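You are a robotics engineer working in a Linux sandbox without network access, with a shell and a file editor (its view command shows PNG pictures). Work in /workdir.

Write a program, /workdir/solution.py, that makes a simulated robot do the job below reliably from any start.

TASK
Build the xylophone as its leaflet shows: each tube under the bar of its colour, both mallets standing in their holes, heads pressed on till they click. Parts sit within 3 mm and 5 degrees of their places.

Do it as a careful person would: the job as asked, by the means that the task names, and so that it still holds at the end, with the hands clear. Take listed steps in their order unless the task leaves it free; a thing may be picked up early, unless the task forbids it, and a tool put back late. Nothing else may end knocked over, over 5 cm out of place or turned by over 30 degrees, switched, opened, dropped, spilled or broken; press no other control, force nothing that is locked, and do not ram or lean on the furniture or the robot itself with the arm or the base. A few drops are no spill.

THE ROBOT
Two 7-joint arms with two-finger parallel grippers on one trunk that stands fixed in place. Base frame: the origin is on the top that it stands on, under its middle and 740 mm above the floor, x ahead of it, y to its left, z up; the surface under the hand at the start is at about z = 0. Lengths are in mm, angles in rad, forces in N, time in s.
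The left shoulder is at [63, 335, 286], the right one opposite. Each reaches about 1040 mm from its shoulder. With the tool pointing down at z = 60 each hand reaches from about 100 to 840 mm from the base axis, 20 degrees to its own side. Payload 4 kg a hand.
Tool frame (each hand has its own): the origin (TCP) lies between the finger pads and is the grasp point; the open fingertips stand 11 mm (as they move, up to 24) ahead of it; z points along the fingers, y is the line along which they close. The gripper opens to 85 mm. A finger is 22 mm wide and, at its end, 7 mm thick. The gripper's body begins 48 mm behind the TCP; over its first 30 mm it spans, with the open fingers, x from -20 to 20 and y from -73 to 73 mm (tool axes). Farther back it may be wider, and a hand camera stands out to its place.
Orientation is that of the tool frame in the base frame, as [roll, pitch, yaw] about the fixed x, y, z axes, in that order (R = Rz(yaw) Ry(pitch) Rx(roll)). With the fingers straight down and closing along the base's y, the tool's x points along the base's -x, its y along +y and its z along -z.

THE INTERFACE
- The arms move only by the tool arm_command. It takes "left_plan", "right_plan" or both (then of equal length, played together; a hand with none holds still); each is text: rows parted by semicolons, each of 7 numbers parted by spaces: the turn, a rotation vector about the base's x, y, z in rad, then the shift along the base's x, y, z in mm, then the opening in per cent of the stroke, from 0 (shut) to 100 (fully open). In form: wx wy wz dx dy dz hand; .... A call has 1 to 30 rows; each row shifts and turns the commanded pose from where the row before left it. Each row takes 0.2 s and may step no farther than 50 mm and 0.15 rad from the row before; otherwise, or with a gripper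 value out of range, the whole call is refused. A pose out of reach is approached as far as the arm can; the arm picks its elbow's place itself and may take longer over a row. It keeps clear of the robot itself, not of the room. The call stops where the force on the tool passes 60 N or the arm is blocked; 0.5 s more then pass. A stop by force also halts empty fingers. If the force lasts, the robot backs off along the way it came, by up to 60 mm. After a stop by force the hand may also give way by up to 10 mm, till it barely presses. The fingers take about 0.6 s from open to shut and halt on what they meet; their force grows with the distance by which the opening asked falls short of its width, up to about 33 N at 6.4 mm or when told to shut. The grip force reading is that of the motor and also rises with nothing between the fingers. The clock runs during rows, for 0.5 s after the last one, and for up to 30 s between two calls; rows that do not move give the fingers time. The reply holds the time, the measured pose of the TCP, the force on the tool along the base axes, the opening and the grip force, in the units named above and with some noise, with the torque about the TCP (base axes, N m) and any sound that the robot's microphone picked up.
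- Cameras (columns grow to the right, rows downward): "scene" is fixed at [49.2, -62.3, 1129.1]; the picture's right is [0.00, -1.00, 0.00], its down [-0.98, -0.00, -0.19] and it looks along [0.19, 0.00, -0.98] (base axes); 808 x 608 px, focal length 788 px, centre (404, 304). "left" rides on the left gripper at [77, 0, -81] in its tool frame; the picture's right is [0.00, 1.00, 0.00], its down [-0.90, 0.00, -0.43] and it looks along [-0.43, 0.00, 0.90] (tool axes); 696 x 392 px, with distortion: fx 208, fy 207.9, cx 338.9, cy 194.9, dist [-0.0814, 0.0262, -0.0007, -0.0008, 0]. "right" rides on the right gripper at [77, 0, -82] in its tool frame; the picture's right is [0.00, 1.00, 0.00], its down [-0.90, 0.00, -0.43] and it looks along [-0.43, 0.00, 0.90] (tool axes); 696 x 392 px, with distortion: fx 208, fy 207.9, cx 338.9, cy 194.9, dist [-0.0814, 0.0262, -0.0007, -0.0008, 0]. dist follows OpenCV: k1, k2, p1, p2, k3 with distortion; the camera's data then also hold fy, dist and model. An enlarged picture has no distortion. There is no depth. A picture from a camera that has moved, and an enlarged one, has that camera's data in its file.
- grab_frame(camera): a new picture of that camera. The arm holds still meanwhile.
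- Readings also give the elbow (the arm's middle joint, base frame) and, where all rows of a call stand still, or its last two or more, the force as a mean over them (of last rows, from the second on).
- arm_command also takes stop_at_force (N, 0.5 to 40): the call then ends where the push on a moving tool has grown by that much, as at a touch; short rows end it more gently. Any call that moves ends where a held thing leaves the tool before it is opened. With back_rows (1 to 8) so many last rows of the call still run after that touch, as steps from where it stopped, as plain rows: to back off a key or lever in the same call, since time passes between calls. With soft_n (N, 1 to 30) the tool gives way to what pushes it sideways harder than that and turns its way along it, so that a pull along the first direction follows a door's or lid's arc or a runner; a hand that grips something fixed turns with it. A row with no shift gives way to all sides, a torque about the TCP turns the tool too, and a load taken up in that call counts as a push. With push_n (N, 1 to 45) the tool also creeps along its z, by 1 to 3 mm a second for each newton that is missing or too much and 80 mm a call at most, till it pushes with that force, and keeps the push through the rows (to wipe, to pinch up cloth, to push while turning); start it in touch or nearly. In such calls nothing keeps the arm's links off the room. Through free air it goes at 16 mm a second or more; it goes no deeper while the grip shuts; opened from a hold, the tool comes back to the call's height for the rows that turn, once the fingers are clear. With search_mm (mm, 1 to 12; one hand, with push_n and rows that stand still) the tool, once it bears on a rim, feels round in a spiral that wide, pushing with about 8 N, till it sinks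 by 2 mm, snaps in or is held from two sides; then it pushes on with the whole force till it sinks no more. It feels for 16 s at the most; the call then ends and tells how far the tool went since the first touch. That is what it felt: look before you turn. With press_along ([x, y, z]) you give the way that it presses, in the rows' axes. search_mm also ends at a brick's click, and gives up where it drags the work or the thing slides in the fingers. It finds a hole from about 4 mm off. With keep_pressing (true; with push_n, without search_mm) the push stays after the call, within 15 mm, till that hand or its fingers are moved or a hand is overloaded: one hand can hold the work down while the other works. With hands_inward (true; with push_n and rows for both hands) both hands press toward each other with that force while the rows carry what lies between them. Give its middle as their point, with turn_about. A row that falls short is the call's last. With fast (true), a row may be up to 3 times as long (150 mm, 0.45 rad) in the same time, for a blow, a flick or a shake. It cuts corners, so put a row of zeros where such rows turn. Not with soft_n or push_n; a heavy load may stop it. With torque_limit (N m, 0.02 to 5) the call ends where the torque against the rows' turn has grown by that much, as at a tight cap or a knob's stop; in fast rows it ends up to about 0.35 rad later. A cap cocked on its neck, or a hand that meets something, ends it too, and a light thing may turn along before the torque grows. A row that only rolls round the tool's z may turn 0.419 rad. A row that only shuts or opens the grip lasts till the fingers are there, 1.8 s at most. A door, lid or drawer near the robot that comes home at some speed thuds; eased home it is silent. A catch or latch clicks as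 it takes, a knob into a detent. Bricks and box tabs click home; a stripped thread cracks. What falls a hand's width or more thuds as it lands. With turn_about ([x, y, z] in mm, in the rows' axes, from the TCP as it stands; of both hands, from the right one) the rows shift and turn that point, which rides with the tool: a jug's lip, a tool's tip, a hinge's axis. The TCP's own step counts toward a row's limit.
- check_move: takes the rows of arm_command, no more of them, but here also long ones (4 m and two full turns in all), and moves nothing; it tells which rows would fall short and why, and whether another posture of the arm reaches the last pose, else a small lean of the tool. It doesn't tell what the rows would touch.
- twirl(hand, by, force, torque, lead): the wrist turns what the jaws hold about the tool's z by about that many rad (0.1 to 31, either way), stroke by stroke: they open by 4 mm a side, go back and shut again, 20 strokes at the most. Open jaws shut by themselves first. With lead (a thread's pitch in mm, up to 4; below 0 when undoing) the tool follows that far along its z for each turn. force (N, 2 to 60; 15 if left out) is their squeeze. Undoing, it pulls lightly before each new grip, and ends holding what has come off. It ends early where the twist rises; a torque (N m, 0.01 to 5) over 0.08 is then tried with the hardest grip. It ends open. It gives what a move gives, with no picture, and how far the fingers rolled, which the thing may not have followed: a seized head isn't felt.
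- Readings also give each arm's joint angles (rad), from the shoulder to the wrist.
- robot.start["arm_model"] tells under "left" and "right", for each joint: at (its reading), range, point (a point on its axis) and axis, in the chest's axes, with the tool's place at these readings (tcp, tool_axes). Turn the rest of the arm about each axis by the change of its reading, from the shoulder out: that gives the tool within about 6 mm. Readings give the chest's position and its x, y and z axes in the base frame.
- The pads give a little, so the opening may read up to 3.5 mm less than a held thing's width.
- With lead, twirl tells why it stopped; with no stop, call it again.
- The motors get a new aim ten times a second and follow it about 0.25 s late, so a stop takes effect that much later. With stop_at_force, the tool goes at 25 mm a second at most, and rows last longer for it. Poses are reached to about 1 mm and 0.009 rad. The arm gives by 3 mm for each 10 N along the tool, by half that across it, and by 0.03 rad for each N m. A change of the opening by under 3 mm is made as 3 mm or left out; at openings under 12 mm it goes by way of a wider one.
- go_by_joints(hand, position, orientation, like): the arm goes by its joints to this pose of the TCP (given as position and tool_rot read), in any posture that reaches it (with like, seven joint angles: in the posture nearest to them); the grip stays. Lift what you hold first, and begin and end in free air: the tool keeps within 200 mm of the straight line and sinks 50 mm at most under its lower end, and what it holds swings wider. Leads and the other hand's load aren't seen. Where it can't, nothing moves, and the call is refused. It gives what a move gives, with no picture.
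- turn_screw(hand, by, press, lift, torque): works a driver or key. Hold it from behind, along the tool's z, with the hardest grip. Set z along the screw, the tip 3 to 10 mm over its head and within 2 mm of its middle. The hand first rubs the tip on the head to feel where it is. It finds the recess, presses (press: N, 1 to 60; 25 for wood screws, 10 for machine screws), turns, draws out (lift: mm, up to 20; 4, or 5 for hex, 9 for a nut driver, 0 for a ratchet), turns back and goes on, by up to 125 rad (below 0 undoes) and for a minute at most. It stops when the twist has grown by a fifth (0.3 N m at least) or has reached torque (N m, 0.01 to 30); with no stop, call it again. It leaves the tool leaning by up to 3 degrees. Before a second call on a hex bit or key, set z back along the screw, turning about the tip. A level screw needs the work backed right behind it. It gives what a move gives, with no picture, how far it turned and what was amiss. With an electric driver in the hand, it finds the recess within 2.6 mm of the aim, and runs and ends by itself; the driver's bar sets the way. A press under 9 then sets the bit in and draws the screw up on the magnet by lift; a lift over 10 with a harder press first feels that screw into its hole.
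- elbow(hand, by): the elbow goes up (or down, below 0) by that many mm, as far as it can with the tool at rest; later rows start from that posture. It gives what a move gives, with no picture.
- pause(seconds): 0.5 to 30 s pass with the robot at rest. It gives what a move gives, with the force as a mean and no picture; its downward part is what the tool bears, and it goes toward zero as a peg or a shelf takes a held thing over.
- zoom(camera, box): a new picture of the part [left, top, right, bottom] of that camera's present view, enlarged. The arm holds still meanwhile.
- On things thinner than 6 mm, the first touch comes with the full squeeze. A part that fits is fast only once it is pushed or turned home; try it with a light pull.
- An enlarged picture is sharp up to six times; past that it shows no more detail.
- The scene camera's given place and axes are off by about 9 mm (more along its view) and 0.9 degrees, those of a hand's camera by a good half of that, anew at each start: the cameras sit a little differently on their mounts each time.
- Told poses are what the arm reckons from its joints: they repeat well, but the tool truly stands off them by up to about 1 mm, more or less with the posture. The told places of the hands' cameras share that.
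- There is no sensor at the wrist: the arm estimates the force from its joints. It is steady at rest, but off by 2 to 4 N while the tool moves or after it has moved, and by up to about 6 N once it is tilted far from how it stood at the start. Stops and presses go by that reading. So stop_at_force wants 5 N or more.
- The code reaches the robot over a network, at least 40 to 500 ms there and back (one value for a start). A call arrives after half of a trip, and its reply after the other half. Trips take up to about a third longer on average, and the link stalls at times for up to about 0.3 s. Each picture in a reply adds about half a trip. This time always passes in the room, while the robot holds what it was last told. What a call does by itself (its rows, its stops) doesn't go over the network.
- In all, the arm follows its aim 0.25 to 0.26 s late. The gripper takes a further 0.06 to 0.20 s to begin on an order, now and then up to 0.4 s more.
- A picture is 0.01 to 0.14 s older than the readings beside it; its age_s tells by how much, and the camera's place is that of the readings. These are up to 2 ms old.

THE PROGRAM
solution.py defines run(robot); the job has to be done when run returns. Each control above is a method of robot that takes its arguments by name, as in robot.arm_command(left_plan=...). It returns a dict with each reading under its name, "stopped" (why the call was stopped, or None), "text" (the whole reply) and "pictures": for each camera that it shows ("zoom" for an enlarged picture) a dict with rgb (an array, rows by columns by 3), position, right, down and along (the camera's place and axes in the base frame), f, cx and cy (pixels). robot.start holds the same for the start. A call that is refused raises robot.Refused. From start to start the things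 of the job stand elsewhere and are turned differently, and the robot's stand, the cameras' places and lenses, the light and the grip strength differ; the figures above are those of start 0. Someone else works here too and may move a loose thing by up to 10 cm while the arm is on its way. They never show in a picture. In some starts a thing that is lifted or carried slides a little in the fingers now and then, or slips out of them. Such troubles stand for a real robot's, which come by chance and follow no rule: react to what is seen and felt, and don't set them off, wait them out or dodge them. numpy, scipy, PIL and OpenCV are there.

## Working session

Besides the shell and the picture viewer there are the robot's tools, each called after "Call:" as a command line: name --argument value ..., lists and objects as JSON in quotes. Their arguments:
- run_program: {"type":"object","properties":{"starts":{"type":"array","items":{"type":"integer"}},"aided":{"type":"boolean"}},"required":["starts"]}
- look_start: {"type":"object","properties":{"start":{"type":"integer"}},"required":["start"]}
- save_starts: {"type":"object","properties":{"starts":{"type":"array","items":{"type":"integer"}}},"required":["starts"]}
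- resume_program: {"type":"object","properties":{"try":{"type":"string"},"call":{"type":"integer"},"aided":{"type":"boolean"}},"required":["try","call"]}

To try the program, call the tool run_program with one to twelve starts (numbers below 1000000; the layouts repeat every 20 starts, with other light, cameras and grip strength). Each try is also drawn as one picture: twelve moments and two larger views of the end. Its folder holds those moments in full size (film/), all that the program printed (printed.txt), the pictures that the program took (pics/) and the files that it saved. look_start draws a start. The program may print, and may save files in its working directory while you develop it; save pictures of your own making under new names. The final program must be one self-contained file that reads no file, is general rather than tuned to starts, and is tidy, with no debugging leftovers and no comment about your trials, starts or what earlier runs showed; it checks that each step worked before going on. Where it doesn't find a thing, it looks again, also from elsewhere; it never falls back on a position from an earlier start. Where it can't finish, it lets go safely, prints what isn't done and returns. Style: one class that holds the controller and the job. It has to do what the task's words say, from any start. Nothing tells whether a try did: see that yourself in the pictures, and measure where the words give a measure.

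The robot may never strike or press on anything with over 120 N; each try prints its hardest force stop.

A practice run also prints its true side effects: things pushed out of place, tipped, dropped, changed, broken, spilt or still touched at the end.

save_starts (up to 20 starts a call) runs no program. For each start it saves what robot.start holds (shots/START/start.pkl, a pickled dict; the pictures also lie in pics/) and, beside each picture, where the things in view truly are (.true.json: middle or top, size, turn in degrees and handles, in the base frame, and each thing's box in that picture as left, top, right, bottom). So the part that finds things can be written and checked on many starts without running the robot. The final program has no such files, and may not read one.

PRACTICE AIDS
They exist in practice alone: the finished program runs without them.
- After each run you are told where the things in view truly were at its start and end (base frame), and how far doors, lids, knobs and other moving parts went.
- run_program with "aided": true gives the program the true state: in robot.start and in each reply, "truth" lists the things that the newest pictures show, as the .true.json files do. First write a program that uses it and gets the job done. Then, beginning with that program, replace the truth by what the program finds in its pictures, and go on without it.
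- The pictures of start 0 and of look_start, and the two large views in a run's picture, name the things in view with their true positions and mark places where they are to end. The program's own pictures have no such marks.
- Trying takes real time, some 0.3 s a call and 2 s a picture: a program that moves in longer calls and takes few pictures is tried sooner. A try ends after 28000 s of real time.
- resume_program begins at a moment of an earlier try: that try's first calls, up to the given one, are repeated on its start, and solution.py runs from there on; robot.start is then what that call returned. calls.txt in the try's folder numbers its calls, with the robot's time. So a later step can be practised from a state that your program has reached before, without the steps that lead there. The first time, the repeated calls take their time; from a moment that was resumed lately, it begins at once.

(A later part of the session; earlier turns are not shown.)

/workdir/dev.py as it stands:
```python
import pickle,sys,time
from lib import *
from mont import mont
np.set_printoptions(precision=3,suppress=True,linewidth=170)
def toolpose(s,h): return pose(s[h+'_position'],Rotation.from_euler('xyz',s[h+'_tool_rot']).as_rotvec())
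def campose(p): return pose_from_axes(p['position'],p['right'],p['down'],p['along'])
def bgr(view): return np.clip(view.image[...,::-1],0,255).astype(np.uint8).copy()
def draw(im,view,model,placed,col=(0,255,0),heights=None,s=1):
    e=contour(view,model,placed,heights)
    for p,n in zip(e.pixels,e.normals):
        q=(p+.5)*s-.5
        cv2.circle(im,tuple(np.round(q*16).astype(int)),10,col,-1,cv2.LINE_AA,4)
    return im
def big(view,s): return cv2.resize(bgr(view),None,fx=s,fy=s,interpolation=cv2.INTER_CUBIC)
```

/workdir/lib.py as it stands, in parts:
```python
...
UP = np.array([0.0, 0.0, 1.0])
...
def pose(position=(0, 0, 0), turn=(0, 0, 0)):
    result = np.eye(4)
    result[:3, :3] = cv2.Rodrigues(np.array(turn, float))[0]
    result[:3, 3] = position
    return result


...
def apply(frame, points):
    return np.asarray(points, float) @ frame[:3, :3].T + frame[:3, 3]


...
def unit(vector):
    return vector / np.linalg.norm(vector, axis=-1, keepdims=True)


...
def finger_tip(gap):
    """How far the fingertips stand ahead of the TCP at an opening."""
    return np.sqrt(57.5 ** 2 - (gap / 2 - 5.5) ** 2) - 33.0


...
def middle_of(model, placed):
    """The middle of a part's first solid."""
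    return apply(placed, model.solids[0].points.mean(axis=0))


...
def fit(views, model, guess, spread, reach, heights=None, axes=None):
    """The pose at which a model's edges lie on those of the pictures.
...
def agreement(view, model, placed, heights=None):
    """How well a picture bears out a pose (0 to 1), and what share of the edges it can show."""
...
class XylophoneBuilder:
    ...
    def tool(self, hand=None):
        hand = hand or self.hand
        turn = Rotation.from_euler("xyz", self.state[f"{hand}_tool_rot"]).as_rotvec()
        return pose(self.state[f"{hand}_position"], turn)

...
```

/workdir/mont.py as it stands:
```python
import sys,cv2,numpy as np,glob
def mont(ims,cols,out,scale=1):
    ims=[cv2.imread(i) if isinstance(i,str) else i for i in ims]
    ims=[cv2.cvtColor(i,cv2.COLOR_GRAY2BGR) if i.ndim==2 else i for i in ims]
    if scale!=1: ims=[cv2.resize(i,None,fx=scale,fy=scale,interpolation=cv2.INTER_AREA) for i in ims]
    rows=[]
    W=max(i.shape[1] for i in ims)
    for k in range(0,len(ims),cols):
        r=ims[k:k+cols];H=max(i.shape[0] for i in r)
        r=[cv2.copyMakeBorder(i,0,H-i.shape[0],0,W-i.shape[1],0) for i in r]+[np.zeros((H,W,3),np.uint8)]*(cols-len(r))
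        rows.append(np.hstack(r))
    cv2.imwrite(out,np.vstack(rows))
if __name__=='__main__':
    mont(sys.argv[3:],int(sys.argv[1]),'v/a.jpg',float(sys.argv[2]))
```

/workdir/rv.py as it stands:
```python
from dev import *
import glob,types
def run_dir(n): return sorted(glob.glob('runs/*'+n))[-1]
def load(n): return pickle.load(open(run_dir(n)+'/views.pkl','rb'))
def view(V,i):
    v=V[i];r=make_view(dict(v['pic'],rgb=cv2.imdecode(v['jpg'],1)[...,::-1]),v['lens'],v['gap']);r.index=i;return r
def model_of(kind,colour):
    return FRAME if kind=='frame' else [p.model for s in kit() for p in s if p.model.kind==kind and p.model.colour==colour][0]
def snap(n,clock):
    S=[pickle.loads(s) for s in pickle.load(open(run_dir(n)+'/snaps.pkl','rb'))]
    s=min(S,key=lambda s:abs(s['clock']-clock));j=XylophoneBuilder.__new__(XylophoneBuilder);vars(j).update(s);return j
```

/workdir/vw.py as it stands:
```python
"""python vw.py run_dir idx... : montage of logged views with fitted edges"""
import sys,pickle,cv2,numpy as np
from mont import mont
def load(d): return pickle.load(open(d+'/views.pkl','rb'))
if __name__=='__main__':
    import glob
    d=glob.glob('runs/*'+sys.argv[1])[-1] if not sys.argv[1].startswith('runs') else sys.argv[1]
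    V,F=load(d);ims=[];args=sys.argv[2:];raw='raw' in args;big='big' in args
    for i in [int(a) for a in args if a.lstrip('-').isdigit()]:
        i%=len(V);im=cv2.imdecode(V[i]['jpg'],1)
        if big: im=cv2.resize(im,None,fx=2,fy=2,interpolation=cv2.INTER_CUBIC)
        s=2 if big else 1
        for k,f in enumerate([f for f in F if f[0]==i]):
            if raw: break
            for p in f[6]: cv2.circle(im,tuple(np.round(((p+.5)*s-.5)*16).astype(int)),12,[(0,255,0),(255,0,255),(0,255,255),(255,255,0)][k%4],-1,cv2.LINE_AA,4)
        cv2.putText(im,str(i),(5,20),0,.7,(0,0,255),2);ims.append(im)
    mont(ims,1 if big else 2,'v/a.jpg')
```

View /workdir/v/a.jpg

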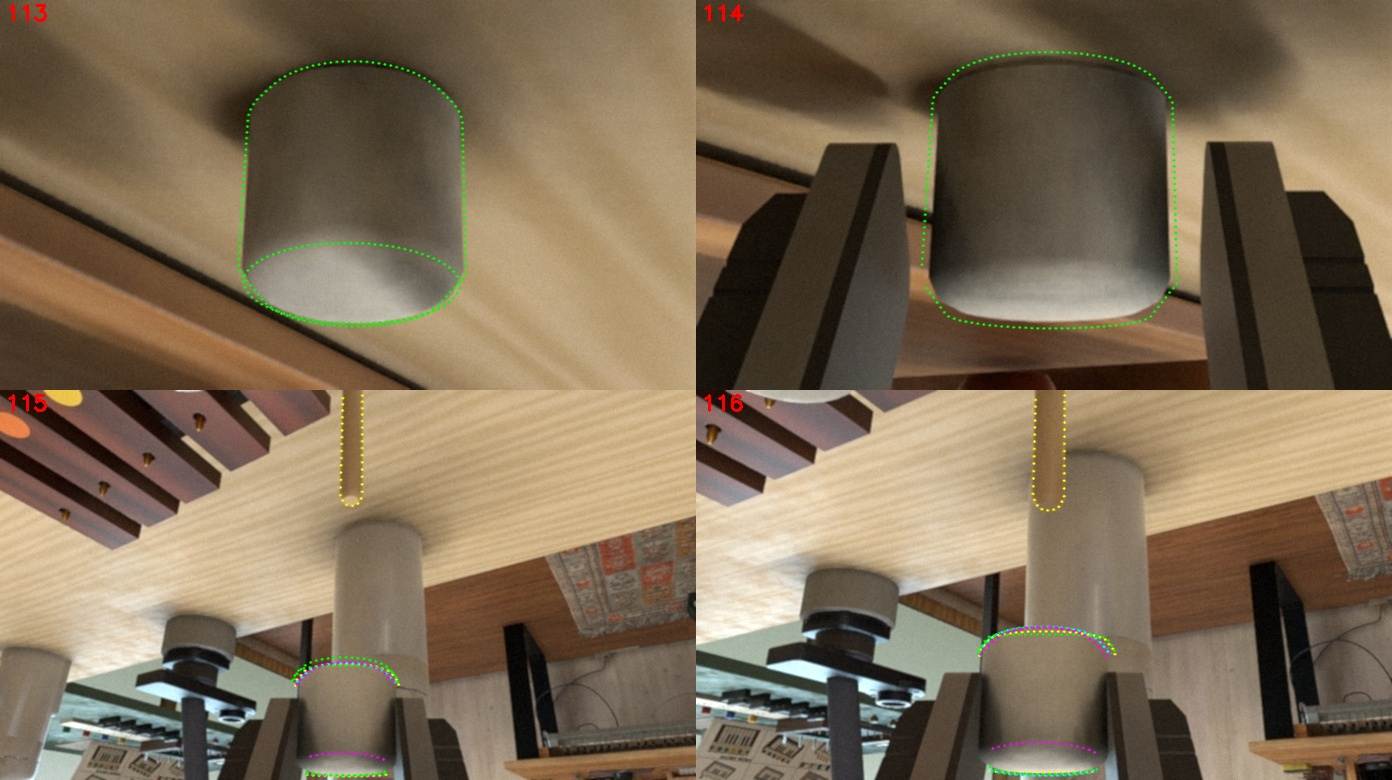

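```bash
cd /workdir && cat > t26.py <<'EOF'
# dataset of close-up fits with the truth
from rv import *
import re
def dataset(pattern,whos,kinds):
    for d in sorted(sum([glob.glob('runs/'+p) for p in pattern],[])):
        try: V,F=pickle.load(open(d+'/views.pkl','rb'));T0=pickle.load(open(d+'/truth.pkl','rb'))[0]
        except Exception: continue
        known=[(t['name'],np.array(t['centre'],float),0,-1) for t in T0 if 'centre' in t];at={};n=0
        for l in open(d+'/log.txt'):
            m=re.search(r'^\s*(\S+).*TRUE (.*?) \[(.*?)\] (\S+) (\S+)',l)
            if m: known.append((m[2],np.array(eval(m[3])),float(m[5]) if m[5]!='None' else 0,float(m[1])))
            m=re.search(r'fit \S+ \S+ view(\d+)',l)
            if m: at.setdefault(int(m[1]),len(known))
        done=set()
        for f in F:
            if f[1] in whos and f[2] in kinds and (f[0],f[1]) not in done:
                done.add((f[0],f[1]));model=model_of(f[2],f[3])
                top=model.height if f[2] in('head','tube') else 12 if f[2]=='bar' else 170
                mid=apply(f[5],(0,0,top/2))
                c=[k for k in known[:at[f[0]]] if f[2] in k[0] and np.linalg.norm(k[1]-mid)<9]
                if c and (f[1]!='measure_grip' or abs(c[-1][3]-V[f[0]]['clock'])<.1): yield d[5:],V,f,model,top,c[-1]
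if __name__=='__main__':
    out=collections.defaultdict(list) if 0 else {}
    for name,V,f,model,top,t in dataset(['015_*','016_*','017_*'],('confirm',),sys.argv[1:]):
        v=view(V,f[0]);g=f[4];mid=apply(g,(0,0,top/2));ray=mid-v.camera[:3,3];al=unit(ray*(1,1,0));ac=np.cross(UP,al)
        el=np.degrees(np.arcsin(-unit(ray)[2]));res={'guess':g,'now':f[5]}
        if t[2]>3: continue
        for sz,sx in((1,3),(1,1.5),(.5,1)):
            res['z%g x%g'%(sz,sx)]=fit([v],model,g,(1e-4,1e-4,.03,sx,sx,sz),4,None,pose(middle_of(model,g)))
        for k,p in res.items():
            e=apply(p,(0,0,top/2))-t[1];out.setdefault(k,[]).append((el,np.linalg.norm(ray),e@al,e@ac,p[2,3]))
    for lo,hi in((0,25),(25,40),(40,55),(55,91)):
        for k,r in out.items():
            r=np.array(r);r=r[(r[:,0]>=lo)&(r[:,0]<hi)]
            if len(r): print(lo,hi,'%-9s'%k,len(r),'along mean %.1f sd %.1f max %.1f  across sd %.1f  z %.1f sd %.1f'%(r[:,2].mean(),r[:,2].std(),np.abs(r[:,2]).max(),r[:,3].std(),r[:,4].mean(),r[:,4].std()))
EOF
(python t26.py head > o1.txt 2>&1 &  python t26.py tube > o2.txt 2>&1; wait); cat o1.txt; echo; cat o2.txt
```

```text
0 25 guess     4 along mean -1.8 sd 1.4 max 3.2  across sd 0.2  z 0.0 sd 0.0
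0 25 now       4 along mean -2.8 sd 3.3 max 7.0  across sd 0.3  z -0.0 sd 0.0
0 25 z1 x3     4 along mean -1.2 sd 1.5 max 2.6  across sd 0.3  z -0.4 sd 0.5
0 25 z1 x1.5   4 along mean -1.5 sd 1.4 max 2.9  across sd 0.3  z -0.4 sd 0.5
0 25 z0.5 x1   4 along mean -1.7 sd 1.6 max 3.5  across sd 0.3  z -0.3 sd 0.5
25 40 guess     12 along mean -0.4 sd 0.7 max 2.0  across sd 0.6  z 0.0 sd 0.0
25 40 now       12 along mean -0.5 sd 1.3 max 3.2  across sd 0.7  z 0.0 sd 0.0
25 40 z1 x3     12 along mean -0.6 sd 0.7 max 1.9  across sd 0.7  z 0.1 sd 0.4
25 40 z1 x1.5   12 along mean -0.5 sd 0.7 max 2.0  across sd 0.7  z 0.1 sd 0.4
25 40 z0.5 x1   12 along mean -0.5 sd 0.9 max 2.2  across sd 0.7  z 0.0 sd 0.2
40 55 guess     33 along mean -0.5 sd 0.8 max 2.4  across sd 0.8  z 0.0 sd 0.0
40 55 now       33 along mean -0.6 sd 0.9 max 2.5  across sd 0.7  z 0.0 sd 0.0
40 55 z1 x3     33 along mean -0.9 sd 0.9 max 2.9  across sd 0.7  z 0.4 sd 0.3
40 55 z1 x1.5   33 along mean -0.9 sd 0.9 max 2.8  across sd 0.7  z 0.3 sd 0.2
40 55 z0.5 x1   33 along mean -0.7 sd 0.9 max 2.6  across sd 0.7  z 0.1 sd 0.1
55 91 guess     28 along mean -0.2 sd 0.8 max 2.1  across sd 0.7  z 0.0 sd 0.0
55 91 now       28 along mean -0.3 sd 0.8 max 2.4  across sd 0.7  z 0.0 sd 0.0
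55 91 z1 x3     28 along mean -0.4 sd 0.8 max 2.5  across sd 0.7  z 0.2 sd 0.2
55 91 z1 x1.5   28 along mean -0.4 sd 0.8 max 2.5  across sd 0.7  z 0.2 sd 0.2
55 91 z0.5 x1   28 along mean -0.3 sd 0.8 max 2.4  across sd 0.7  z 0.0 sd 0.1

0 25 guess     6 along mean 0.0 sd 1.3 max 2.5  across sd 0.8  z 0.0 sd 0.0
0 25 now       6 along mean -0.4 sd 1.7 max 3.8  across sd 0.8  z -0.0 sd 0.0
0 25 z1 x3     6 along mean 0.1 sd 1.3 max 2.5  across sd 0.8  z -0.3 sd 0.4
0 25 z1 x1.5   6 along mean 0.1 sd 1.3 max 2.5  across sd 0.8  z -0.3 sd 0.4
0 25 z0.5 x1   6 along mean 0.0 sd 1.3 max 2.6  across sd 0.8  z -0.2 sd 0.3
25 40 guess     27 along mean -0.2 sd 1.1 max 2.5  across sd 0.5  z -0.0 sd 0.0
25 40 now       27 along mean -0.5 sd 1.5 max 3.2  across sd 0.6  z -0.0 sd 0.0
25 40 z1 x3     27 along mean 0.1 sd 1.0 max 2.0  across sd 0.6  z -0.3 sd 0.5
25 40 z1 x1.5   27 along mean 0.1 sd 1.0 max 1.9  across sd 0.6  z -0.3 sd 0.5
25 40 z0.5 x1   27 along mean -0.2 sd 1.0 max 2.0  across sd 0.6  z -0.1 sd 0.3
40 55 guess     80 along mean 0.0 sd 1.0 max 2.5  across sd 0.6  z 0.0 sd 0.1
40 55 now       80 along mean -0.1 sd 1.1 max 2.7  across sd 0.6  z 0.0 sd 0.1
40 55 z1 x3     80 along mean 0.3 sd 0.9 max 3.1  across sd 0.6  z -0.4 sd 0.4
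40 55 z1 x1.5   80 along mean 0.3 sd 0.9 max 3.0  across sd 0.6  z -0.4 sd 0.4
40 55 z0.5 x1   80 along mean 0.1 sd 0.9 max 2.8  across sd 0.6  z -0.2 sd 0.2
55 91 guess     171 along mean -0.2 sd 0.9 max 2.4  across sd 1.0  z 0.0 sd 0.1
55 91 now       171 along mean -0.3 sd 0.9 max 2.0  across sd 1.0  z 0.0 sd 0.1
55 91 z1 x3     171 along mean -0.2 sd 0.9 max 2.3  across sd 1.0  z -0.2 sd 0.4
55 91 z1 x1.5   171 along mean -0.2 sd 0.9 max 2.3  across sd 1.0  z -0.2 sd 0.4
55 91 z0.5 x1   171 along mean -0.3 sd 0.9 max 2.1  across sd 1.0  z -0.1 sd 0.2
```

```bash
cd /workdir && cat > t27.py <<'EOF'
from t26 import *
import lib
kind=sys.argv[1];out={};seen=set()
for name,V,f,model,top,t in dataset(['015_*','016_*','017_*'],('measure_grip',),[kind]):
    if t[2]>1: continue
    v=view(V,f[0]);g0=f[4]
    if (name,f[3],round(v.tool[0,3]/20),round(v.tool[1,3]/20),round(v.tool[2,3]/20)) in seen or g0[2,2]<.999: continue
    seen.add((name,f[3],round(v.tool[0,3]/20),round(v.tool[1,3]/20),round(v.tool[2,3]/20)))
    mid=apply(g0,(0,0,top/2));al=unit(np.cross(v.tool[:3,1],UP));al*=np.sign(al@(mid-v.camera[:3,3]));ac=np.cross(UP,al)
    axes=v.tool@pose((0,0,finger_tip(model.width)-6));bare=Record(**{**vars(model),'marks':[]})
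    for pert in((0,0),(3,0),(-3,0),(0,-3)):
        g=pose(-pert[0]*al-pert[1]*UP)@g0;res={'guess':g}
        for mn,m in(('marks',model),('bare',bare)):
            for s,reach in((1,3),(2,4),(2,6)):
                res['%s s%g r%g'%(mn,s,reach)]=fit([v],m,g,(.01,.01,.01,s,.7,s),reach,axes=axes)
        for k,p in res.items():
            e=apply(p,(0,0,top/2))-t[1];out.setdefault((pert,k),[]).append((e@al,e@ac,e[2],agreement(v,bare,p)[0],agreement(v,model,p)[0]))
for k,r in out.items():
    r=np.array(r);print(k[0],'%-14s'%k[1],len(r),'along mean %.1f sd %.1f p90 %.1f max %.1f  across sd %.1f  z %.1f sd %.1f  agree bare %.2f min %.2f full %.2f min %.2f'%(r[:,0].mean(),r[:,0].std(),np.percentile(np.abs(r[:,0]),90),np.abs(r[:,0]).max(),r[:,1].std(),r[:,2].mean(),r[:,2].std(),r[:,3].mean(),r[:,3].min(),r[:,4].mean(),r[:,4].min()))
EOF
python t27.py head
```

```text
(0, 0) guess          68 along mean -0.6 sd 1.3 p90 1.8 max 6.7  across sd 0.6  z -0.3 sd 0.5  agree bare 0.73 min 0.40 full 0.63 min 0.30
(0, 0) marks s1 r3    68 along mean -0.7 sd 1.2 p90 1.5 max 6.1  across sd 0.7  z 0.1 sd 0.5  agree bare 0.85 min 0.58 full 0.66 min 0.44
(0, 0) marks s2 r4    68 along mean -0.8 sd 1.0 p90 1.8 max 4.8  across sd 0.7  z 0.3 sd 0.5  agree bare 0.87 min 0.57 full 0.67 min 0.45
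(0, 0) marks s2 r6    68 along mean -0.8 sd 1.0 p90 1.8 max 4.8  across sd 0.7  z 0.3 sd 0.5  agree bare 0.87 min 0.59 full 0.67 min 0.45
(0, 0) bare s1 r3     68 along mean -0.7 sd 1.2 p90 1.6 max 6.1  across sd 0.7  z 0.2 sd 0.5  agree bare 0.86 min 0.57 full 0.66 min 0.46
(0, 0) bare s2 r4     68 along mean -1.2 sd 1.0 p90 2.3 max 4.8  across sd 0.7  z 0.8 sd 0.6  agree bare 0.89 min 0.60 full 0.66 min 0.47
(0, 0) bare s2 r6     68 along mean -1.1 sd 1.0 p90 2.2 max 4.8  across sd 0.7  z 0.8 sd 0.6  agree bare 0.89 min 0.60 full 0.66 min 0.47
(3, 0) guess          68 along mean -3.6 sd 1.3 p90 4.7 max 9.7  across sd 0.6  z -0.3 sd 0.5  agree bare 0.21 min 0.07 full 0.21 min 0.10
(3, 0) marks s1 r3    68 along mean -2.0 sd 1.6 p90 3.4 max 9.7  across sd 0.7  z 0.9 sd 0.6  agree bare 0.76 min 0.10 full 0.61 min 0.15
(3, 0) marks s2 r4    68 along mean -1.6 sd 1.5 p90 2.8 max 9.7  across sd 0.7  z 0.8 sd 0.6  agree bare 0.87 min 0.33 full 0.65 min 0.15
(3, 0) marks s2 r6    68 along mean -1.8 sd 1.7 p90 3.0 max 9.8  across sd 0.7  z 0.7 sd 0.7  agree bare 0.85 min 0.10 full 0.65 min 0.17
(3, 0) bare s1 r3     68 along mean -3.5 sd 1.5 p90 4.9 max 9.7  across sd 0.7  z -0.0 sd 0.6  agree bare 0.30 min 0.04 full 0.28 min 0.11
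(3, 0) bare s2 r4     68 along mean -3.1 sd 1.7 p90 4.9 max 9.7  across sd 0.7  z 0.4 sd 0.9  agree bare 0.45 min 0.07 full 0.38 min 0.12
(3, 0) bare s2 r6     68 along mean -3.4 sd 1.6 p90 4.9 max 9.8  across sd 0.7  z 0.0 sd 0.6  agree bare 0.32 min 0.03 full 0.30 min 0.11
(-3, 0) guess          68 along mean 2.4 sd 1.3 p90 3.6 max 5.0  across sd 0.6  z -0.3 sd 0.5  agree bare 0.18 min 0.03 full 0.25 min 0.07
(-3, 0) marks s1 r3    68 along mean 1.2 sd 1.4 p90 2.8 max 4.9  across sd 0.7  z -1.0 sd 0.5  agree bare 0.63 min 0.20 full 0.55 min 0.12
(-3, 0) marks s2 r4    68 along mean -0.2 sd 1.0 p90 2.0 max 2.9  across sd 0.7  z -0.3 sd 0.5  agree bare 0.84 min 0.57 full 0.66 min 0.45
(-3, 0) marks s2 r6    68 along mean -0.1 sd 1.2 p90 2.0 max 4.9  across sd 0.7  z -0.2 sd 0.5  agree bare 0.82 min 0.26 full 0.64 min 0.25
(-3, 0) bare s1 r3     68 along mean 1.9 sd 1.4 p90 3.4 max 4.9  across sd 0.6  z -0.7 sd 0.6  agree bare 0.39 min 0.10 full 0.42 min 0.09
(-3, 0) bare s2 r4     68 along mean 0.5 sd 1.6 p90 2.6 max 3.4  across sd 0.7  z -0.3 sd 0.7  agree bare 0.71 min 0.19 full 0.60 min 0.13
(-3, 0) bare s2 r6     68 along mean 1.4 sd 1.6 p90 3.5 max 4.9  across sd 0.6  z -0.4 sd 0.6  agree bare 0.51 min 0.13 full 0.47 min 0.09
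(0, -3) guess          68 along mean -0.6 sd 1.3 p90 1.8 max 6.7  across sd 0.6  z 2.7 sd 0.5  agree bare 0.15 min 0.00 full 0.20 min 0.00
(0, -3) marks s1 r3    68 along mean -1.5 sd 1.4 p90 2.6 max 7.1  across sd 0.7  z 1.8 sd 0.6  agree bare 0.73 min 0.00 full 0.52 min 0.00
(0, -3) marks s2 r4    68 along mean -1.3 sd 1.3 p90 2.5 max 7.0  across sd 0.7  z 1.2 sd 0.6  agree bare 0.79 min 0.00 full 0.58 min 0.00
(0, -3) marks s2 r6    68 along mean -1.3 sd 1.3 p90 2.5 max 7.0  across sd 0.7  z 1.2 sd 0.7  agree bare 0.78 min 0.00 full 0.58 min 0.00
(0, -3) bare s1 r3     68 along mean -1.5 sd 1.4 p90 2.8 max 7.1  across sd 0.7  z 2.2 sd 0.6  agree bare 0.68 min 0.00 full 0.48 min 0.00
(0, -3) bare s2 r4     68 along mean -1.8 sd 1.4 p90 3.0 max 7.0  across sd 0.7  z 2.1 sd 0.6  agree bare 0.76 min 0.00 full 0.54 min 0.00
(0, -3) bare s2 r6     68 along mean -1.7 sd 1.5 p90 3.0 max 7.0  across sd 0.7  z 2.2 sd 0.6  agree bare 0.73 min 0.00 full 0.51 min 0.00
```

```bash
cd /workdir && cat runs/01[3-7]*/log.txt | grep "heard: snap" | grep -o "stop_at_force': [0-9]*" | sort | uniq -c; awk '$1>520 && $1<720' runs/017_start215/log.txt | grep -v "> find_parts\|> plan\|< plan\|measure_grip\|> sits\|< sits\|TRUE" | sed 's/  */ /g; s/, / /g' | cut -c1-230 | tail -75
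```

```text
     33 stop_at_force': 12
     27 stop_at_force': 17
 552.9 > find_fallen green bar [view82,view83,view84] [ 138.01 -195.295 0. ]
 552.9 > choose [red bar,green bar,blue bar]
 552.9 < choose green bar
 552.9 > take green bar
 552.9 > travel <150.0 650.0 400.0|74 0>
 552.9 #315 arm l 30 [339.6 447.7 335.7] F [0.0 0.9 0.2] gap 84.6 q -0.6 0.1 -0.1 1.7 -0.0 1.5 0.8 
 589.2 #316 arm l 19 [150.1 650.6 401.7] F [-0.6 -0.7 -0.8] gap 84.6 q -1.0 0.0 0.4 1.5 -0.0 1.6 0.0 
 593.6 > travel <-68.4 -210.9 222.4|75 57>
 593.6 #318 arm r 30 [-125.4 -249.3 252.5] F [0.6 0.2 -1.0] gap 84.6 q -3.0 0.8 1.4 1.9 -0.4 1.9 0.1 
 600.2 #319 arm r 7 [-97.4 -225.1 239.1] F [0.3 -0.7 0.3] gap 84.6 q -3.1 1.1 1.6 1.9 -0.4 2.0 0.3 
 601.6 #320 arm r 4 [-96.1 -224.1 237.2] F [0.8 -1.2 0.4] gap 84.6 q -3.1 1.1 1.6 1.9 -0.4 2.0 0.3 
 602.4 #321 arm r 6 [-96.3 -225.5 336.5] F [1.7 0.3 -0.6] gap 84.6 q -3.1 0.6 1.3 1.7 -0.2 2.1 -0.2 
 604.1 #322 arm r 4 [-95.6 -226.6 339.5] F [1.8 0.6 0.1] gap 84.6 q -3.1 0.6 1.3 1.7 -0.2 2.1 -0.2 
 604.9 > go_by_joints <-68.4 -210.9 459.2|75 57>
 604.9 !! go_by_joints Refused('it found no way there; nothing moved')
 604.9 !! travel Refused('it found no way there; nothing moved')
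 604.9 !! take Refused('it found no way there; nothing moved')
 604.9 > choose [red bar,green bar,blue bar]
 604.9 < choose green bar
 604.9 > take green bar
 604.9 > travel <-68.0 -233.8 223.2|-71 54>
 604.9 #325 arm r 30 [-67.6 -233.3 223.6] F [-1.6 1.5 -2.1] gap 84.6 q -2.5 0.4 0.5 2.3 0.4 1.3 1.4 
 635.1 #326 arm r 1 [-67.7 -233.3 223.6] F [-1.5 1.5 -2.2] gap 84.6 q -2.5 0.4 0.5 2.3 0.4 1.3 1.4 
 635.9 < find_parts [first head]
 635.9 fit confirm bar view85 at [ -57. -222.5 91. ] d [-0. -0. -0.003] [-0. 0. -0.] agree 0.01 0.87
 635.9 !! take RuntimeError('the green bar is not where it was')
 635.9 > look_for green bar
 635.9 #328 arm r 1 [-67.7 -233.3 223.6] F [-1.5 1.4 -2.2] gap 84.6 q -2.5 0.4 0.5 2.3 0.4 1.3 1.4 
 637.3 > travel <-78.2 -199.4 315.6|138 0>
 637.3 #330 arm r 24 [-77.7 -198.7 316.2] F [1.4 0.5 -0.5] gap 84.6 q -2.7 -0.5 0.7 2.1 0.3 1.5 -0.6 
 643.0 > travel <-117.5 -309.7 291.2|-107 20>
 643.0 #333 arm r 23 [-117.3 -309.7 290.9] F [1.1 0.0 -0.2] gap 84.6 q -1.8 -0.2 1.0 2.1 0.3 1.5 0.8 
 648.4 > travel <33.1 -155.0 290.8|23 20>
 648.4 #336 arm r 30 [3.6 -148.1 299.7] F [0.3 -0.1 0.3] gap 84.6 q -2.8 -0.8 0.9 2.1 0.4 1.5 -1.7 
 655.3 #337 arm r 7 [33.3 -154.8 291.4] F [0.6 -0.3 0.9] gap 84.6 q -2.9 -0.9 1.0 2.1 0.4 1.6 -2.1 
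 657.3 fit sits bar view86 at [328. -81.3 92.2] d [-0. -0.003 0. ] [ 0. -0. -1.8] agree 0.30 0.25
 657.3 fit sits bar view87 at [328. -81.3 93.3] d [0. 0.001 0. ] [-0. -0. -0.7] agree 0.08 0.44
 657.3 fit sits bar view88 at [328. -81.3 94. ] d [0. 0. 0.] [0. 0. 0.] agree 0.00 0.00
 657.3 fit sits bar view88 at [328. -81.3 91.8] d [-0. -0.002 0. ] [ 0. -0. -2.2] agree 0.00 0.00
 657.3 < find_parts [first head,second head]
 657.3 > find_fallen green bar [view86,view87,view88] [ -52.775 -222.628 86.651]
 657.3 > travel <155.0 -165.3 229.0|61 0>
 657.3 #340 arm r 12 [155.6 -165.4 228.8] F [-0.2 -1.2 -0.8] gap 84.6 q -3.0 -1.2 0.7 2.3 0.6 1.9 -1.8 
 668.2 > travel <160.1 -135.8 222.7|175 20>
 668.2 #343 arm r 18 [160.2 -136.1 222.4] F [1.3 -1.7 0.8] gap 84.6 q -2.9 -1.4 0.8 2.1 0.7 2.0 0.3 
 672.6 > travel <235.5 -223.2 208.2|-53 20>
 672.6 check right hand would fall short: row 5 6 7 8 9 (row 5: joint 1 6 at its end (1 is at the shoulder); short by 14.0 mm and 0.419 rad; another posture of the arm reaches the last pose)
 672.6 #346 arm r 3 [160.8 -136.6 282.2] F [1.4 -1.1 0.4] gap 84.6 q -2.9 -1.3 0.8 1.9 0.6 2.1 0.4 
 674.0 > go_by_joints <235.5 -223.2 282.4|-53 20>
 674.0 #347 go_ r 1 [235.6 -223.0 281.9] F [1.0 -2.0 1.7] gap 84.6 q 0.1 0.0 -0.2 2.0 -0.1 1.5 -1.3 
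 684.4 #348 arm r 3 [235.0 -222.7 208.2] F [3.8 -1.9 0.8] gap 84.6 q 0.2 0.2 -0.2 2.1 -0.1 1.2 -1.3 
 685.6 fit sits bar view89 at [328. -81.3 95.8] d [ 0.001 0.002 -0. ] [0.1 0. 1.8] agree 0.05 0.10
 685.6 fit sits bar view90 at [328. -81.3 94. ] d [0. 0. 0.] [0. 0. 0.] agree 0.00 0.00
 685.6 fit sits bar view91 at [327.9 -81.3 93.2] d [-0.001 -0.004 0. ] [-0. -0. -0.8] agree -0.06 0.29
 685.6 fit sits bar view91 at [328. -81.3 93.1] d [ 0. -0.001 -0. ] [ 0. 0. -0.9] agree -0.06 0.29
 685.6 < find_parts [first head,second stick,first stick]
 685.6 > find_fallen green bar [view89,view90,view91] [ 138.01 -195.295 0. ]
 685.6 > travel <154.3 -490.7 229.0|-61 0>
 685.6 #351 arm r 11 [154.0 -490.3 228.8] F [3.6 -0.3 -0.2] gap 84.6 q -0.4 -0.3 0.5 2.3 0.1 1.1 -0.2 
 694.9 > travel <236.1 -432.9 208.0|53 20>
 694.9 #354 arm r 21 [236.5 -432.7 208.0] F [0.3 -3.5 2.2] gap 84.6 q -0.1 0.1 0.3 2.1 0.1 1.2 1.3 
 699.9 > travel <49.2 -516.9 206.2|-175 20>
 699.9 #357 arm r 30 [73.1 -526.5 203.1] F [1.4 -2.5 -1.2] gap 84.6 q -0.7 0.1 1.1 2.2 -0.2 1.1 -0.7 
 706.7 #358 arm r 6 [49.0 -517.3 206.4] F [-1.5 -1.7 0.4] gap 84.6 q -0.8 0.2 1.2 2.2 -0.3 1.2 -0.9 
 708.5 fit sits bar view92 at [328. -81.3 94. ] d [0. 0. 0.] [0. 0. 0.] agree 0.00 0.00
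 708.5 fit sits bar view93 at [328. -81.3 94. ] d [0. 0. 0.] [0. 0. 0.] agree 0.00 0.00
 708.5 fit sits bar view94 at [328. -81.3 94.4] d [-0. 0. -0.] [-0. -0. 0.4] agree 0.00 0.00
 708.5 fit sits bar view94 at [328. -81.3 94.4] d [-0. 0. -0.] [-0. -0. 0.4] agree 0.00 0.00
 708.5 < find_parts [first stick,second stick,second head]
 708.5 > find_fallen green bar [view92,view93,view94] [ 138.01 -460.295 0. ]
 708.5 > travel <144.6 108.6 229.0|79 0>
 708.5 check right hand would fall short: row 7 8 9 10 11 12 13 14 15 16 17 18 19 (row 7: the arm would meet the robot's body; short by 278.0 mm and 1.326 rad; another posture of the arm reaches the last pose)
 708.5 #361 arm r 6 [49.3 -517.9 402.0] F [-1.0 -1.9 -1.7] gap 84.6 q -0.7 -0.2 1.0 1.7 -0.1 1.8 -1.5 
 717.2 > go_by_joints <144.6 108.6 402.0|79 0>
 717.2 #362 go_ r 1 [144.4 108.6 401.9] F [0.3 -1.5 0.1] gap 84.6 q 1.4 0.3 -0.0 1.2 0.0 1.7 0.0 
```

```bash
cd /workdir && cat t23.py; grep -n "find_fallen\|look_for\|INJECT\|TRUE green-dot" runs/017_start215/log.txt | cut -c1-150 | head -24; python vw.py 017_start215 79 80 81 82 raw
```

```text
# offline: find_fallen on every look_for of the given runs
from rv import *
import re,lib
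def show(m,p): return '%s yaw %.0f pitch %.0f tilt %.0f'%(middle_of(m,p).round(0),np.degrees(np.arctan2(p[1,0],p[0,0]))-90,np.degrees(np.arcsin(p[2,0])),np.degrees(np.arccos(p[2,2].clip(-1,1))))
_t=lib.tumbles;LAST=[]
def tt(*a):
    LAST[:]=sorted(_t(*a),key=lambda x:-x[0]);return LAST
lib.tumbles=tt
for n in sys.argv[1:]:
    V,F=load(n);L=open(run_dir(n)+'/log.txt').read().split('\n');true={};start=None
    for k,l in enumerate(L):
        m=re.search(r'TRUE (\w+)-dot bar (.*)',l)
        if m: true[m[1]]=m[2]
        if '> look_for ' in l: start=float(l.split()[0]);first=True
        m=re.search(r'> find_fallen (\w+ \w+) \[(.*?)\]',l)
        if m:
            j=snap(n,start);p=[q for q in j.parts if q.name==m[1]][0];vs=[view(V,int(i)) for i in re.findall(r'\d+',m[2])]
            spot=np.mean([on_level(v,np.array(v.image.shape[1::-1])/2.,0) for v in vs],axis=0)
            if first: spot=p.last_seen
            first=False;p.pose=None;j.find_parts(vs);flat=p.pose is not None;t0=time.time();p.pose=None
            j.find_fallen(p,vs,spot)
            print(n[-3:],m[1],vs[0].index,spot[:2].round(),'flat' if flat else '','|',p.pose is not None and show(p.model,p.pose),[round(x[0],2) for x in LAST[:4]],'TRUE',true.get(m[1].split()[0]),'%.0fs'%(time.time()-t0),flush=True)
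447: 358.0    INJECT drop red bar row 1
451: 361.0  > look_for red bar
557: 434.8    INJECT drop green bar row 7
561: 439.1  > look_for green bar
566: 443.8      TRUE green-dot bar [314.0, -15.0, 112.0] 91.0 180
586: 457.4   > find_fallen green bar [view70,view71,view72] [327.4 -48.4   0. ]
608: 483.8   > find_fallen green bar [view73,view74,view75] [458.01   74.705   0.   ]
630: 509.3   > find_fallen green bar [view76,view77,view78] [ 458.01  -195.295    0.   ]
652: 529.2   > find_fallen green bar [view79,view80,view81] [138.01   74.705   0.   ]
674: 552.9   > find_fallen green bar [view82,view83,view84] [ 138.01  -195.295    0.   ]
710: 635.9  > look_for green bar
733: 657.3   > find_fallen green bar [view86,view87,view88] [ -52.775 -222.628   86.651]
758: 685.6   > find_fallen green bar [view89,view90,view91] [ 138.01  -195.295    0.   ]
782: 708.5   > find_fallen green bar [view92,view93,view94] [ 138.01  -460.295    0.   ]
808: 738.5   > find_fallen green bar [view95,view96,view97] [138.01   74.705   0.   ]
822: 772.5  > look_for green bar
846: 779.5   > find_fallen green bar [view99] [-37.957 200.344 100.599]
868: 798.0   > find_fallen green bar [view100,view101,view102] [138.01   74.705   0.   ]
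1009: 914.1  > look_for green bar
1033: 921.2   > find_fallen green bar [view118] [-32.756 193.616 108.508]
1055: 939.0   > find_fallen green bar [view119,view120,view121] [137.863  75.091   0.   ]
1069: 973.2  > look_for green bar
1093: 980.1   > find_fallen green bar [view123] [-39.391 198.91   95.739]
1115: 997.9   > find_fallen green bar [view124,view125,view126] [137.863  75.091   0.   ]
```

View /workdir/v/a.jpg

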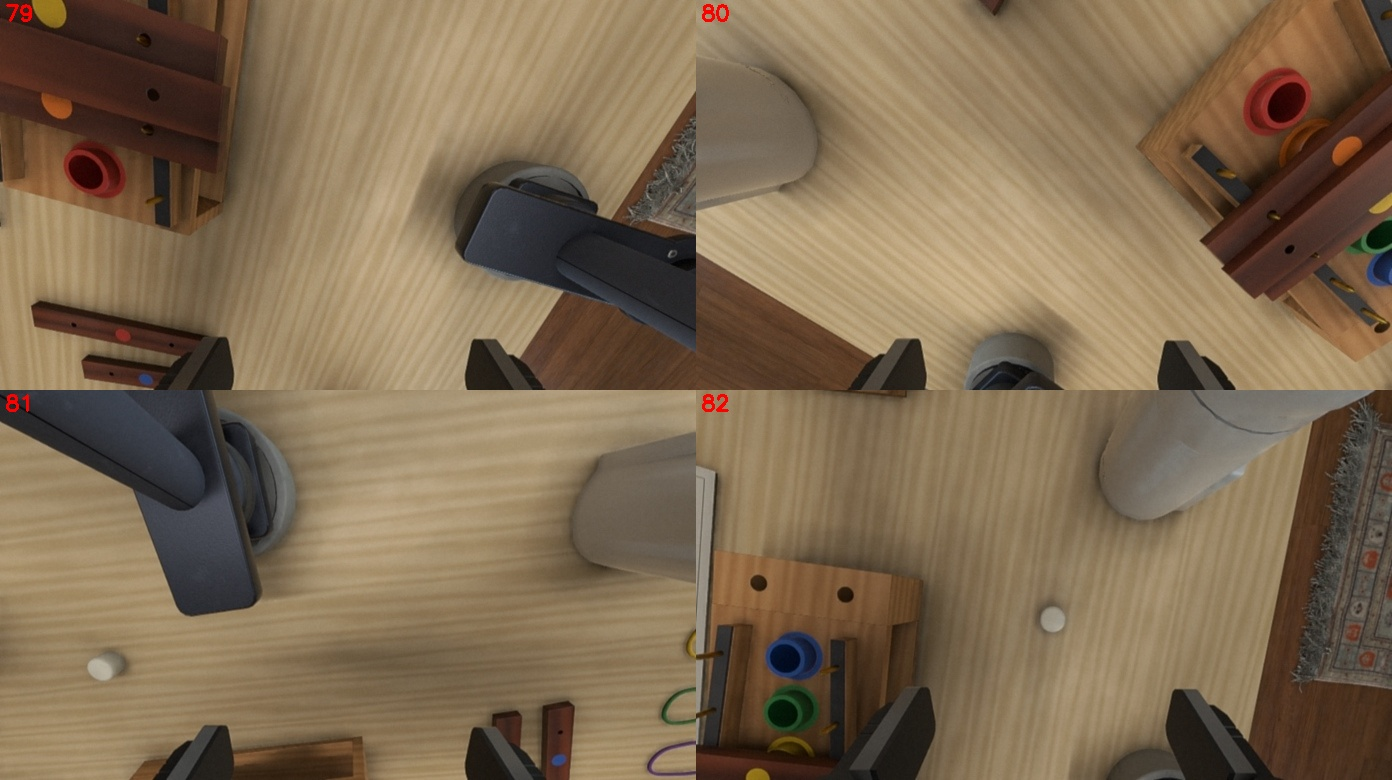

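```bash
cd /workdir && f(){ awk -v a=$2 -v b=$3 '$1>=a && $1<=b' runs/017_start$1/log.txt | grep -v "> find_parts\|> plan\|< plan\|> sits\|< sits\|$4" | sed 's/  */ /g; s/, / /g' | cut -c1-${6:-190} | head -$5; echo; }; f 201 132 215 "XXX" 48; grep -n "stick does not sit" runs/017_start213/log.txt | head
```

```text
 143.2 < find_parts [orange tube,blue tube]
 143.2 #58 arm l 6 [194.5 -250.5 81.8] F [0.6 0.0 0.1] gap 50.4 q 0.9 0.9 -0.4 1.3 -0.1 0.9 -1.6 
 145.5 fit confirm tube view15 at [ 188.7 -255.1 -0. ] d [-0. 0. -0.001] [-0.3 -0.2 -0. ] agree 1.00 1.00
 145.5 #60 arm l 7 {'stop_at_force': 8.0} [194.3 -251.8 51.9] F [0.0 -0.3 0.5] gap 50.4 q 0.9 1.0 -0.4 1.4 -0.1 0.8 -1.6 
 147.8 fit confirm tube view16 at [ 188.9 -255.3 -0. ] d [-0. 0. 0.001] [ 0.2 -0.3 -0. ] agree 0.99 0.85
 147.8 #62 arm l 1 [194.3 -251.7 52.0] F [0.0 0.1 1.2] gap 29.6 q 0.9 1.0 -0.4 1.4 -0.1 0.8 -1.6 
 149.2 #63 arm l 4 [194.1 -251.5 91.8] F [-0.9 0.2 -1.1] gap 29.6 q 0.9 0.9 -0.4 1.3 -0.1 0.9 -1.6 
 150.6 < take {hand=left take={tool=<195.1 -251.3 52.1|30 24> width=30.00 gap=50.00 room=0.00 cost=0.22} leave={tool=<386.4 -72.6 98.1|0 25> goal=<379.3 -72.6 46.0|0 57> drop=9 cost=1.16} co
 150.6 > insert blue tube
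 150.6 > travel <385.8 -72.6 183.0|0 25>
 150.6 #65 arm l 11 [247.6 -200.3 181.3] F [-0.9 -1.0 0.3] gap 0.0 q 0.8 0.8 -0.5 1.2 -0.1 1.2 -1.4 heard: thud | stopped in row 5 (left hand): the held thing left the tool; the commanded po
 150.6 keys {'stopped': 'stopped in row 5 (left hand): the held thing left the tool; the commanded pose is now the measured one' 'clock': 152.4 'heard': 'thud' 'stopped in row 5 (left hand)'
 152.4 !! travel RuntimeError('the blue tube slipped out')
 152.4 !! insert RuntimeError('the blue tube slipped out')
 152.4 > look_for blue tube
 152.4 #66 arm l 1 [247.8 -200.4 181.4] F [-0.3 1.3 0.2] gap 85.2 q 0.8 0.8 -0.5 1.2 -0.1 1.2 -1.4 
 153.8 > travel <259.7 -234.0 228.9|-70 0>
 153.8 #68 arm l 15 [259.4 -233.5 229.6] F [-0.4 0.4 -0.3] gap 85.2 q 1.0 0.8 -0.6 1.0 0.5 1.5 -0.3 
 157.7 TRUE blue resonator tube [219.0 -312.0 14.0] -147.0 85
 157.7 > travel <273.2 -175.3 228.9|43 0>
 157.7 #71 arm l 24 [274.4 -174.6 230.0] F [-1.0 -0.8 -1.2] gap 85.2 q 1.1 0.6 -0.2 1.2 0.1 1.3 -2.0 
 163.4 > travel <157.6 -143.0 205.6|174 20>
 163.4 #74 arm l 30 [193.8 -153.2 211.6] F [0.1 0.1 -0.8] gap 85.2 q 0.8 0.6 -0.8 1.7 0.7 1.0 0.1 
 170.3 #75 arm l 15 [158.1 -143.0 205.6] F [0.1 0.5 -1.8] gap 85.2 q 0.8 0.6 -1.1 1.8 1.0 1.0 1.0 
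 173.9 fit sits tube view17 at [379.3 -72.6 45.4] d [-0. -0. 0.] [-0. -0. -0.6] agree 0.00 0.00
 173.9 fit sits tube view18 at [379.3 -72.6 45.7] d [ 0.001 0. -0. ] [ 0. -0. -0.2] agree 0.00 0.00
 173.9 fit sits tube view19 at [379.3 -72.6 46. ] d [0. 0. 0.] [0. 0. 0.] agree 0.00 0.00
 173.9 fit sits tube view19 at [379.3 -72.6 45.4] d [ 0.001 0. -0. ] [ 0. -0. -0.6] agree 0.00 0.00
 173.9 < find_parts [first head,orange tube,second stick,red tube,green tube,red bar,first stick,yellow tube,second head]
 173.9 > find_fallen blue tube [view17,view18,view19] [ 247.6 -200.3 0. ]
 173.9 > choose [blue tube,green tube,yellow tube,orange tube,red tube]
 173.9 < choose green tube
 173.9 > take green tube
 173.9 > travel <365.2 -232.3 179.7|-60 0>
 173.9 #78 arm l 24 [365.2 -231.5 179.5] F [-0.2 0.9 -1.2] gap 85.2 q 0.9 1.0 -0.6 0.8 0.5 1.4 -0.2 
 187.3 < find_parts [green tube,red tube,first head,yellow tube,second head]
 187.3 #80 arm l 6 [364.8 -233.5 90.0] F [-0.8 0.1 0.1] gap 50.0 q 0.9 1.1 -0.6 1.0 0.5 1.2 -0.3 
 190.2 fit confirm tube view21 at [ 364.7 -233.2 -0. ] d [ 0. -0. 0.] [-0.3 0.2 -0. ] agree 0.97 1.00
 190.2 #82 arm l 7 {'stop_at_force': 8.0} [364.9 -232.9 59.3] F [-0.9 0.0 0.3] gap 50.0 q 0.9 1.1 -0.5 1.0 0.5 1.2 -0.3 
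 192.5 fit confirm tube view22 at [ 364.6 -233.3 -0. ] d [ 0. -0. -0.002] [-0.1 -0.1 -0. ] agree 0.98 0.96
 192.5 #84 arm l 1 [364.8 -233.0 59.6] F [-1.0 -0.3 0.2] gap 29.6 q 0.9 1.1 -0.5 1.0 0.5 1.2 -0.3 
 194.4 #85 arm l 4 [365.0 -233.0 99.5] F [0.2 0.3 -2.6] gap 29.6 q 0.9 1.0 -0.6 1.0 0.5 1.3 -0.3 
 195.8 < take {hand=left take={tool=<365.0 -233.3 59.7|-59 0> width=30.00 gap=50.00 room=0.00 cost=0.24} leave={tool=<379.1 -30.6 99.7|-29 0> goal=<379.1 -30.6 40.0|0 57> drop=4 cost=0.49} c
 195.8 > insert green tube
 195.8 > travel <379.0 -30.5 190.6|-29 0>
 195.8 #87 arm l 10 [378.5 -30.7 190.4] F [0.1 0.4 -0.4] gap 29.6 q 0.5 0.6 -0.5 1.5 0.3 1.1 -0.6 
 199.0 TRUE green resonator tube [379.0 -30.0 155.0] -94.0 1
 199.0 fit measure_grip tube view23 at [380.3 -31.1 131. ] d [-0.002 0.001 -0. ] [-0.2 -0.4 0. ] agree 0.51 0.90

872: 704.7   !! insert RuntimeError('the first stick does not sit')
938: 759.6   !! insert RuntimeError('the second stick does not sit')
```

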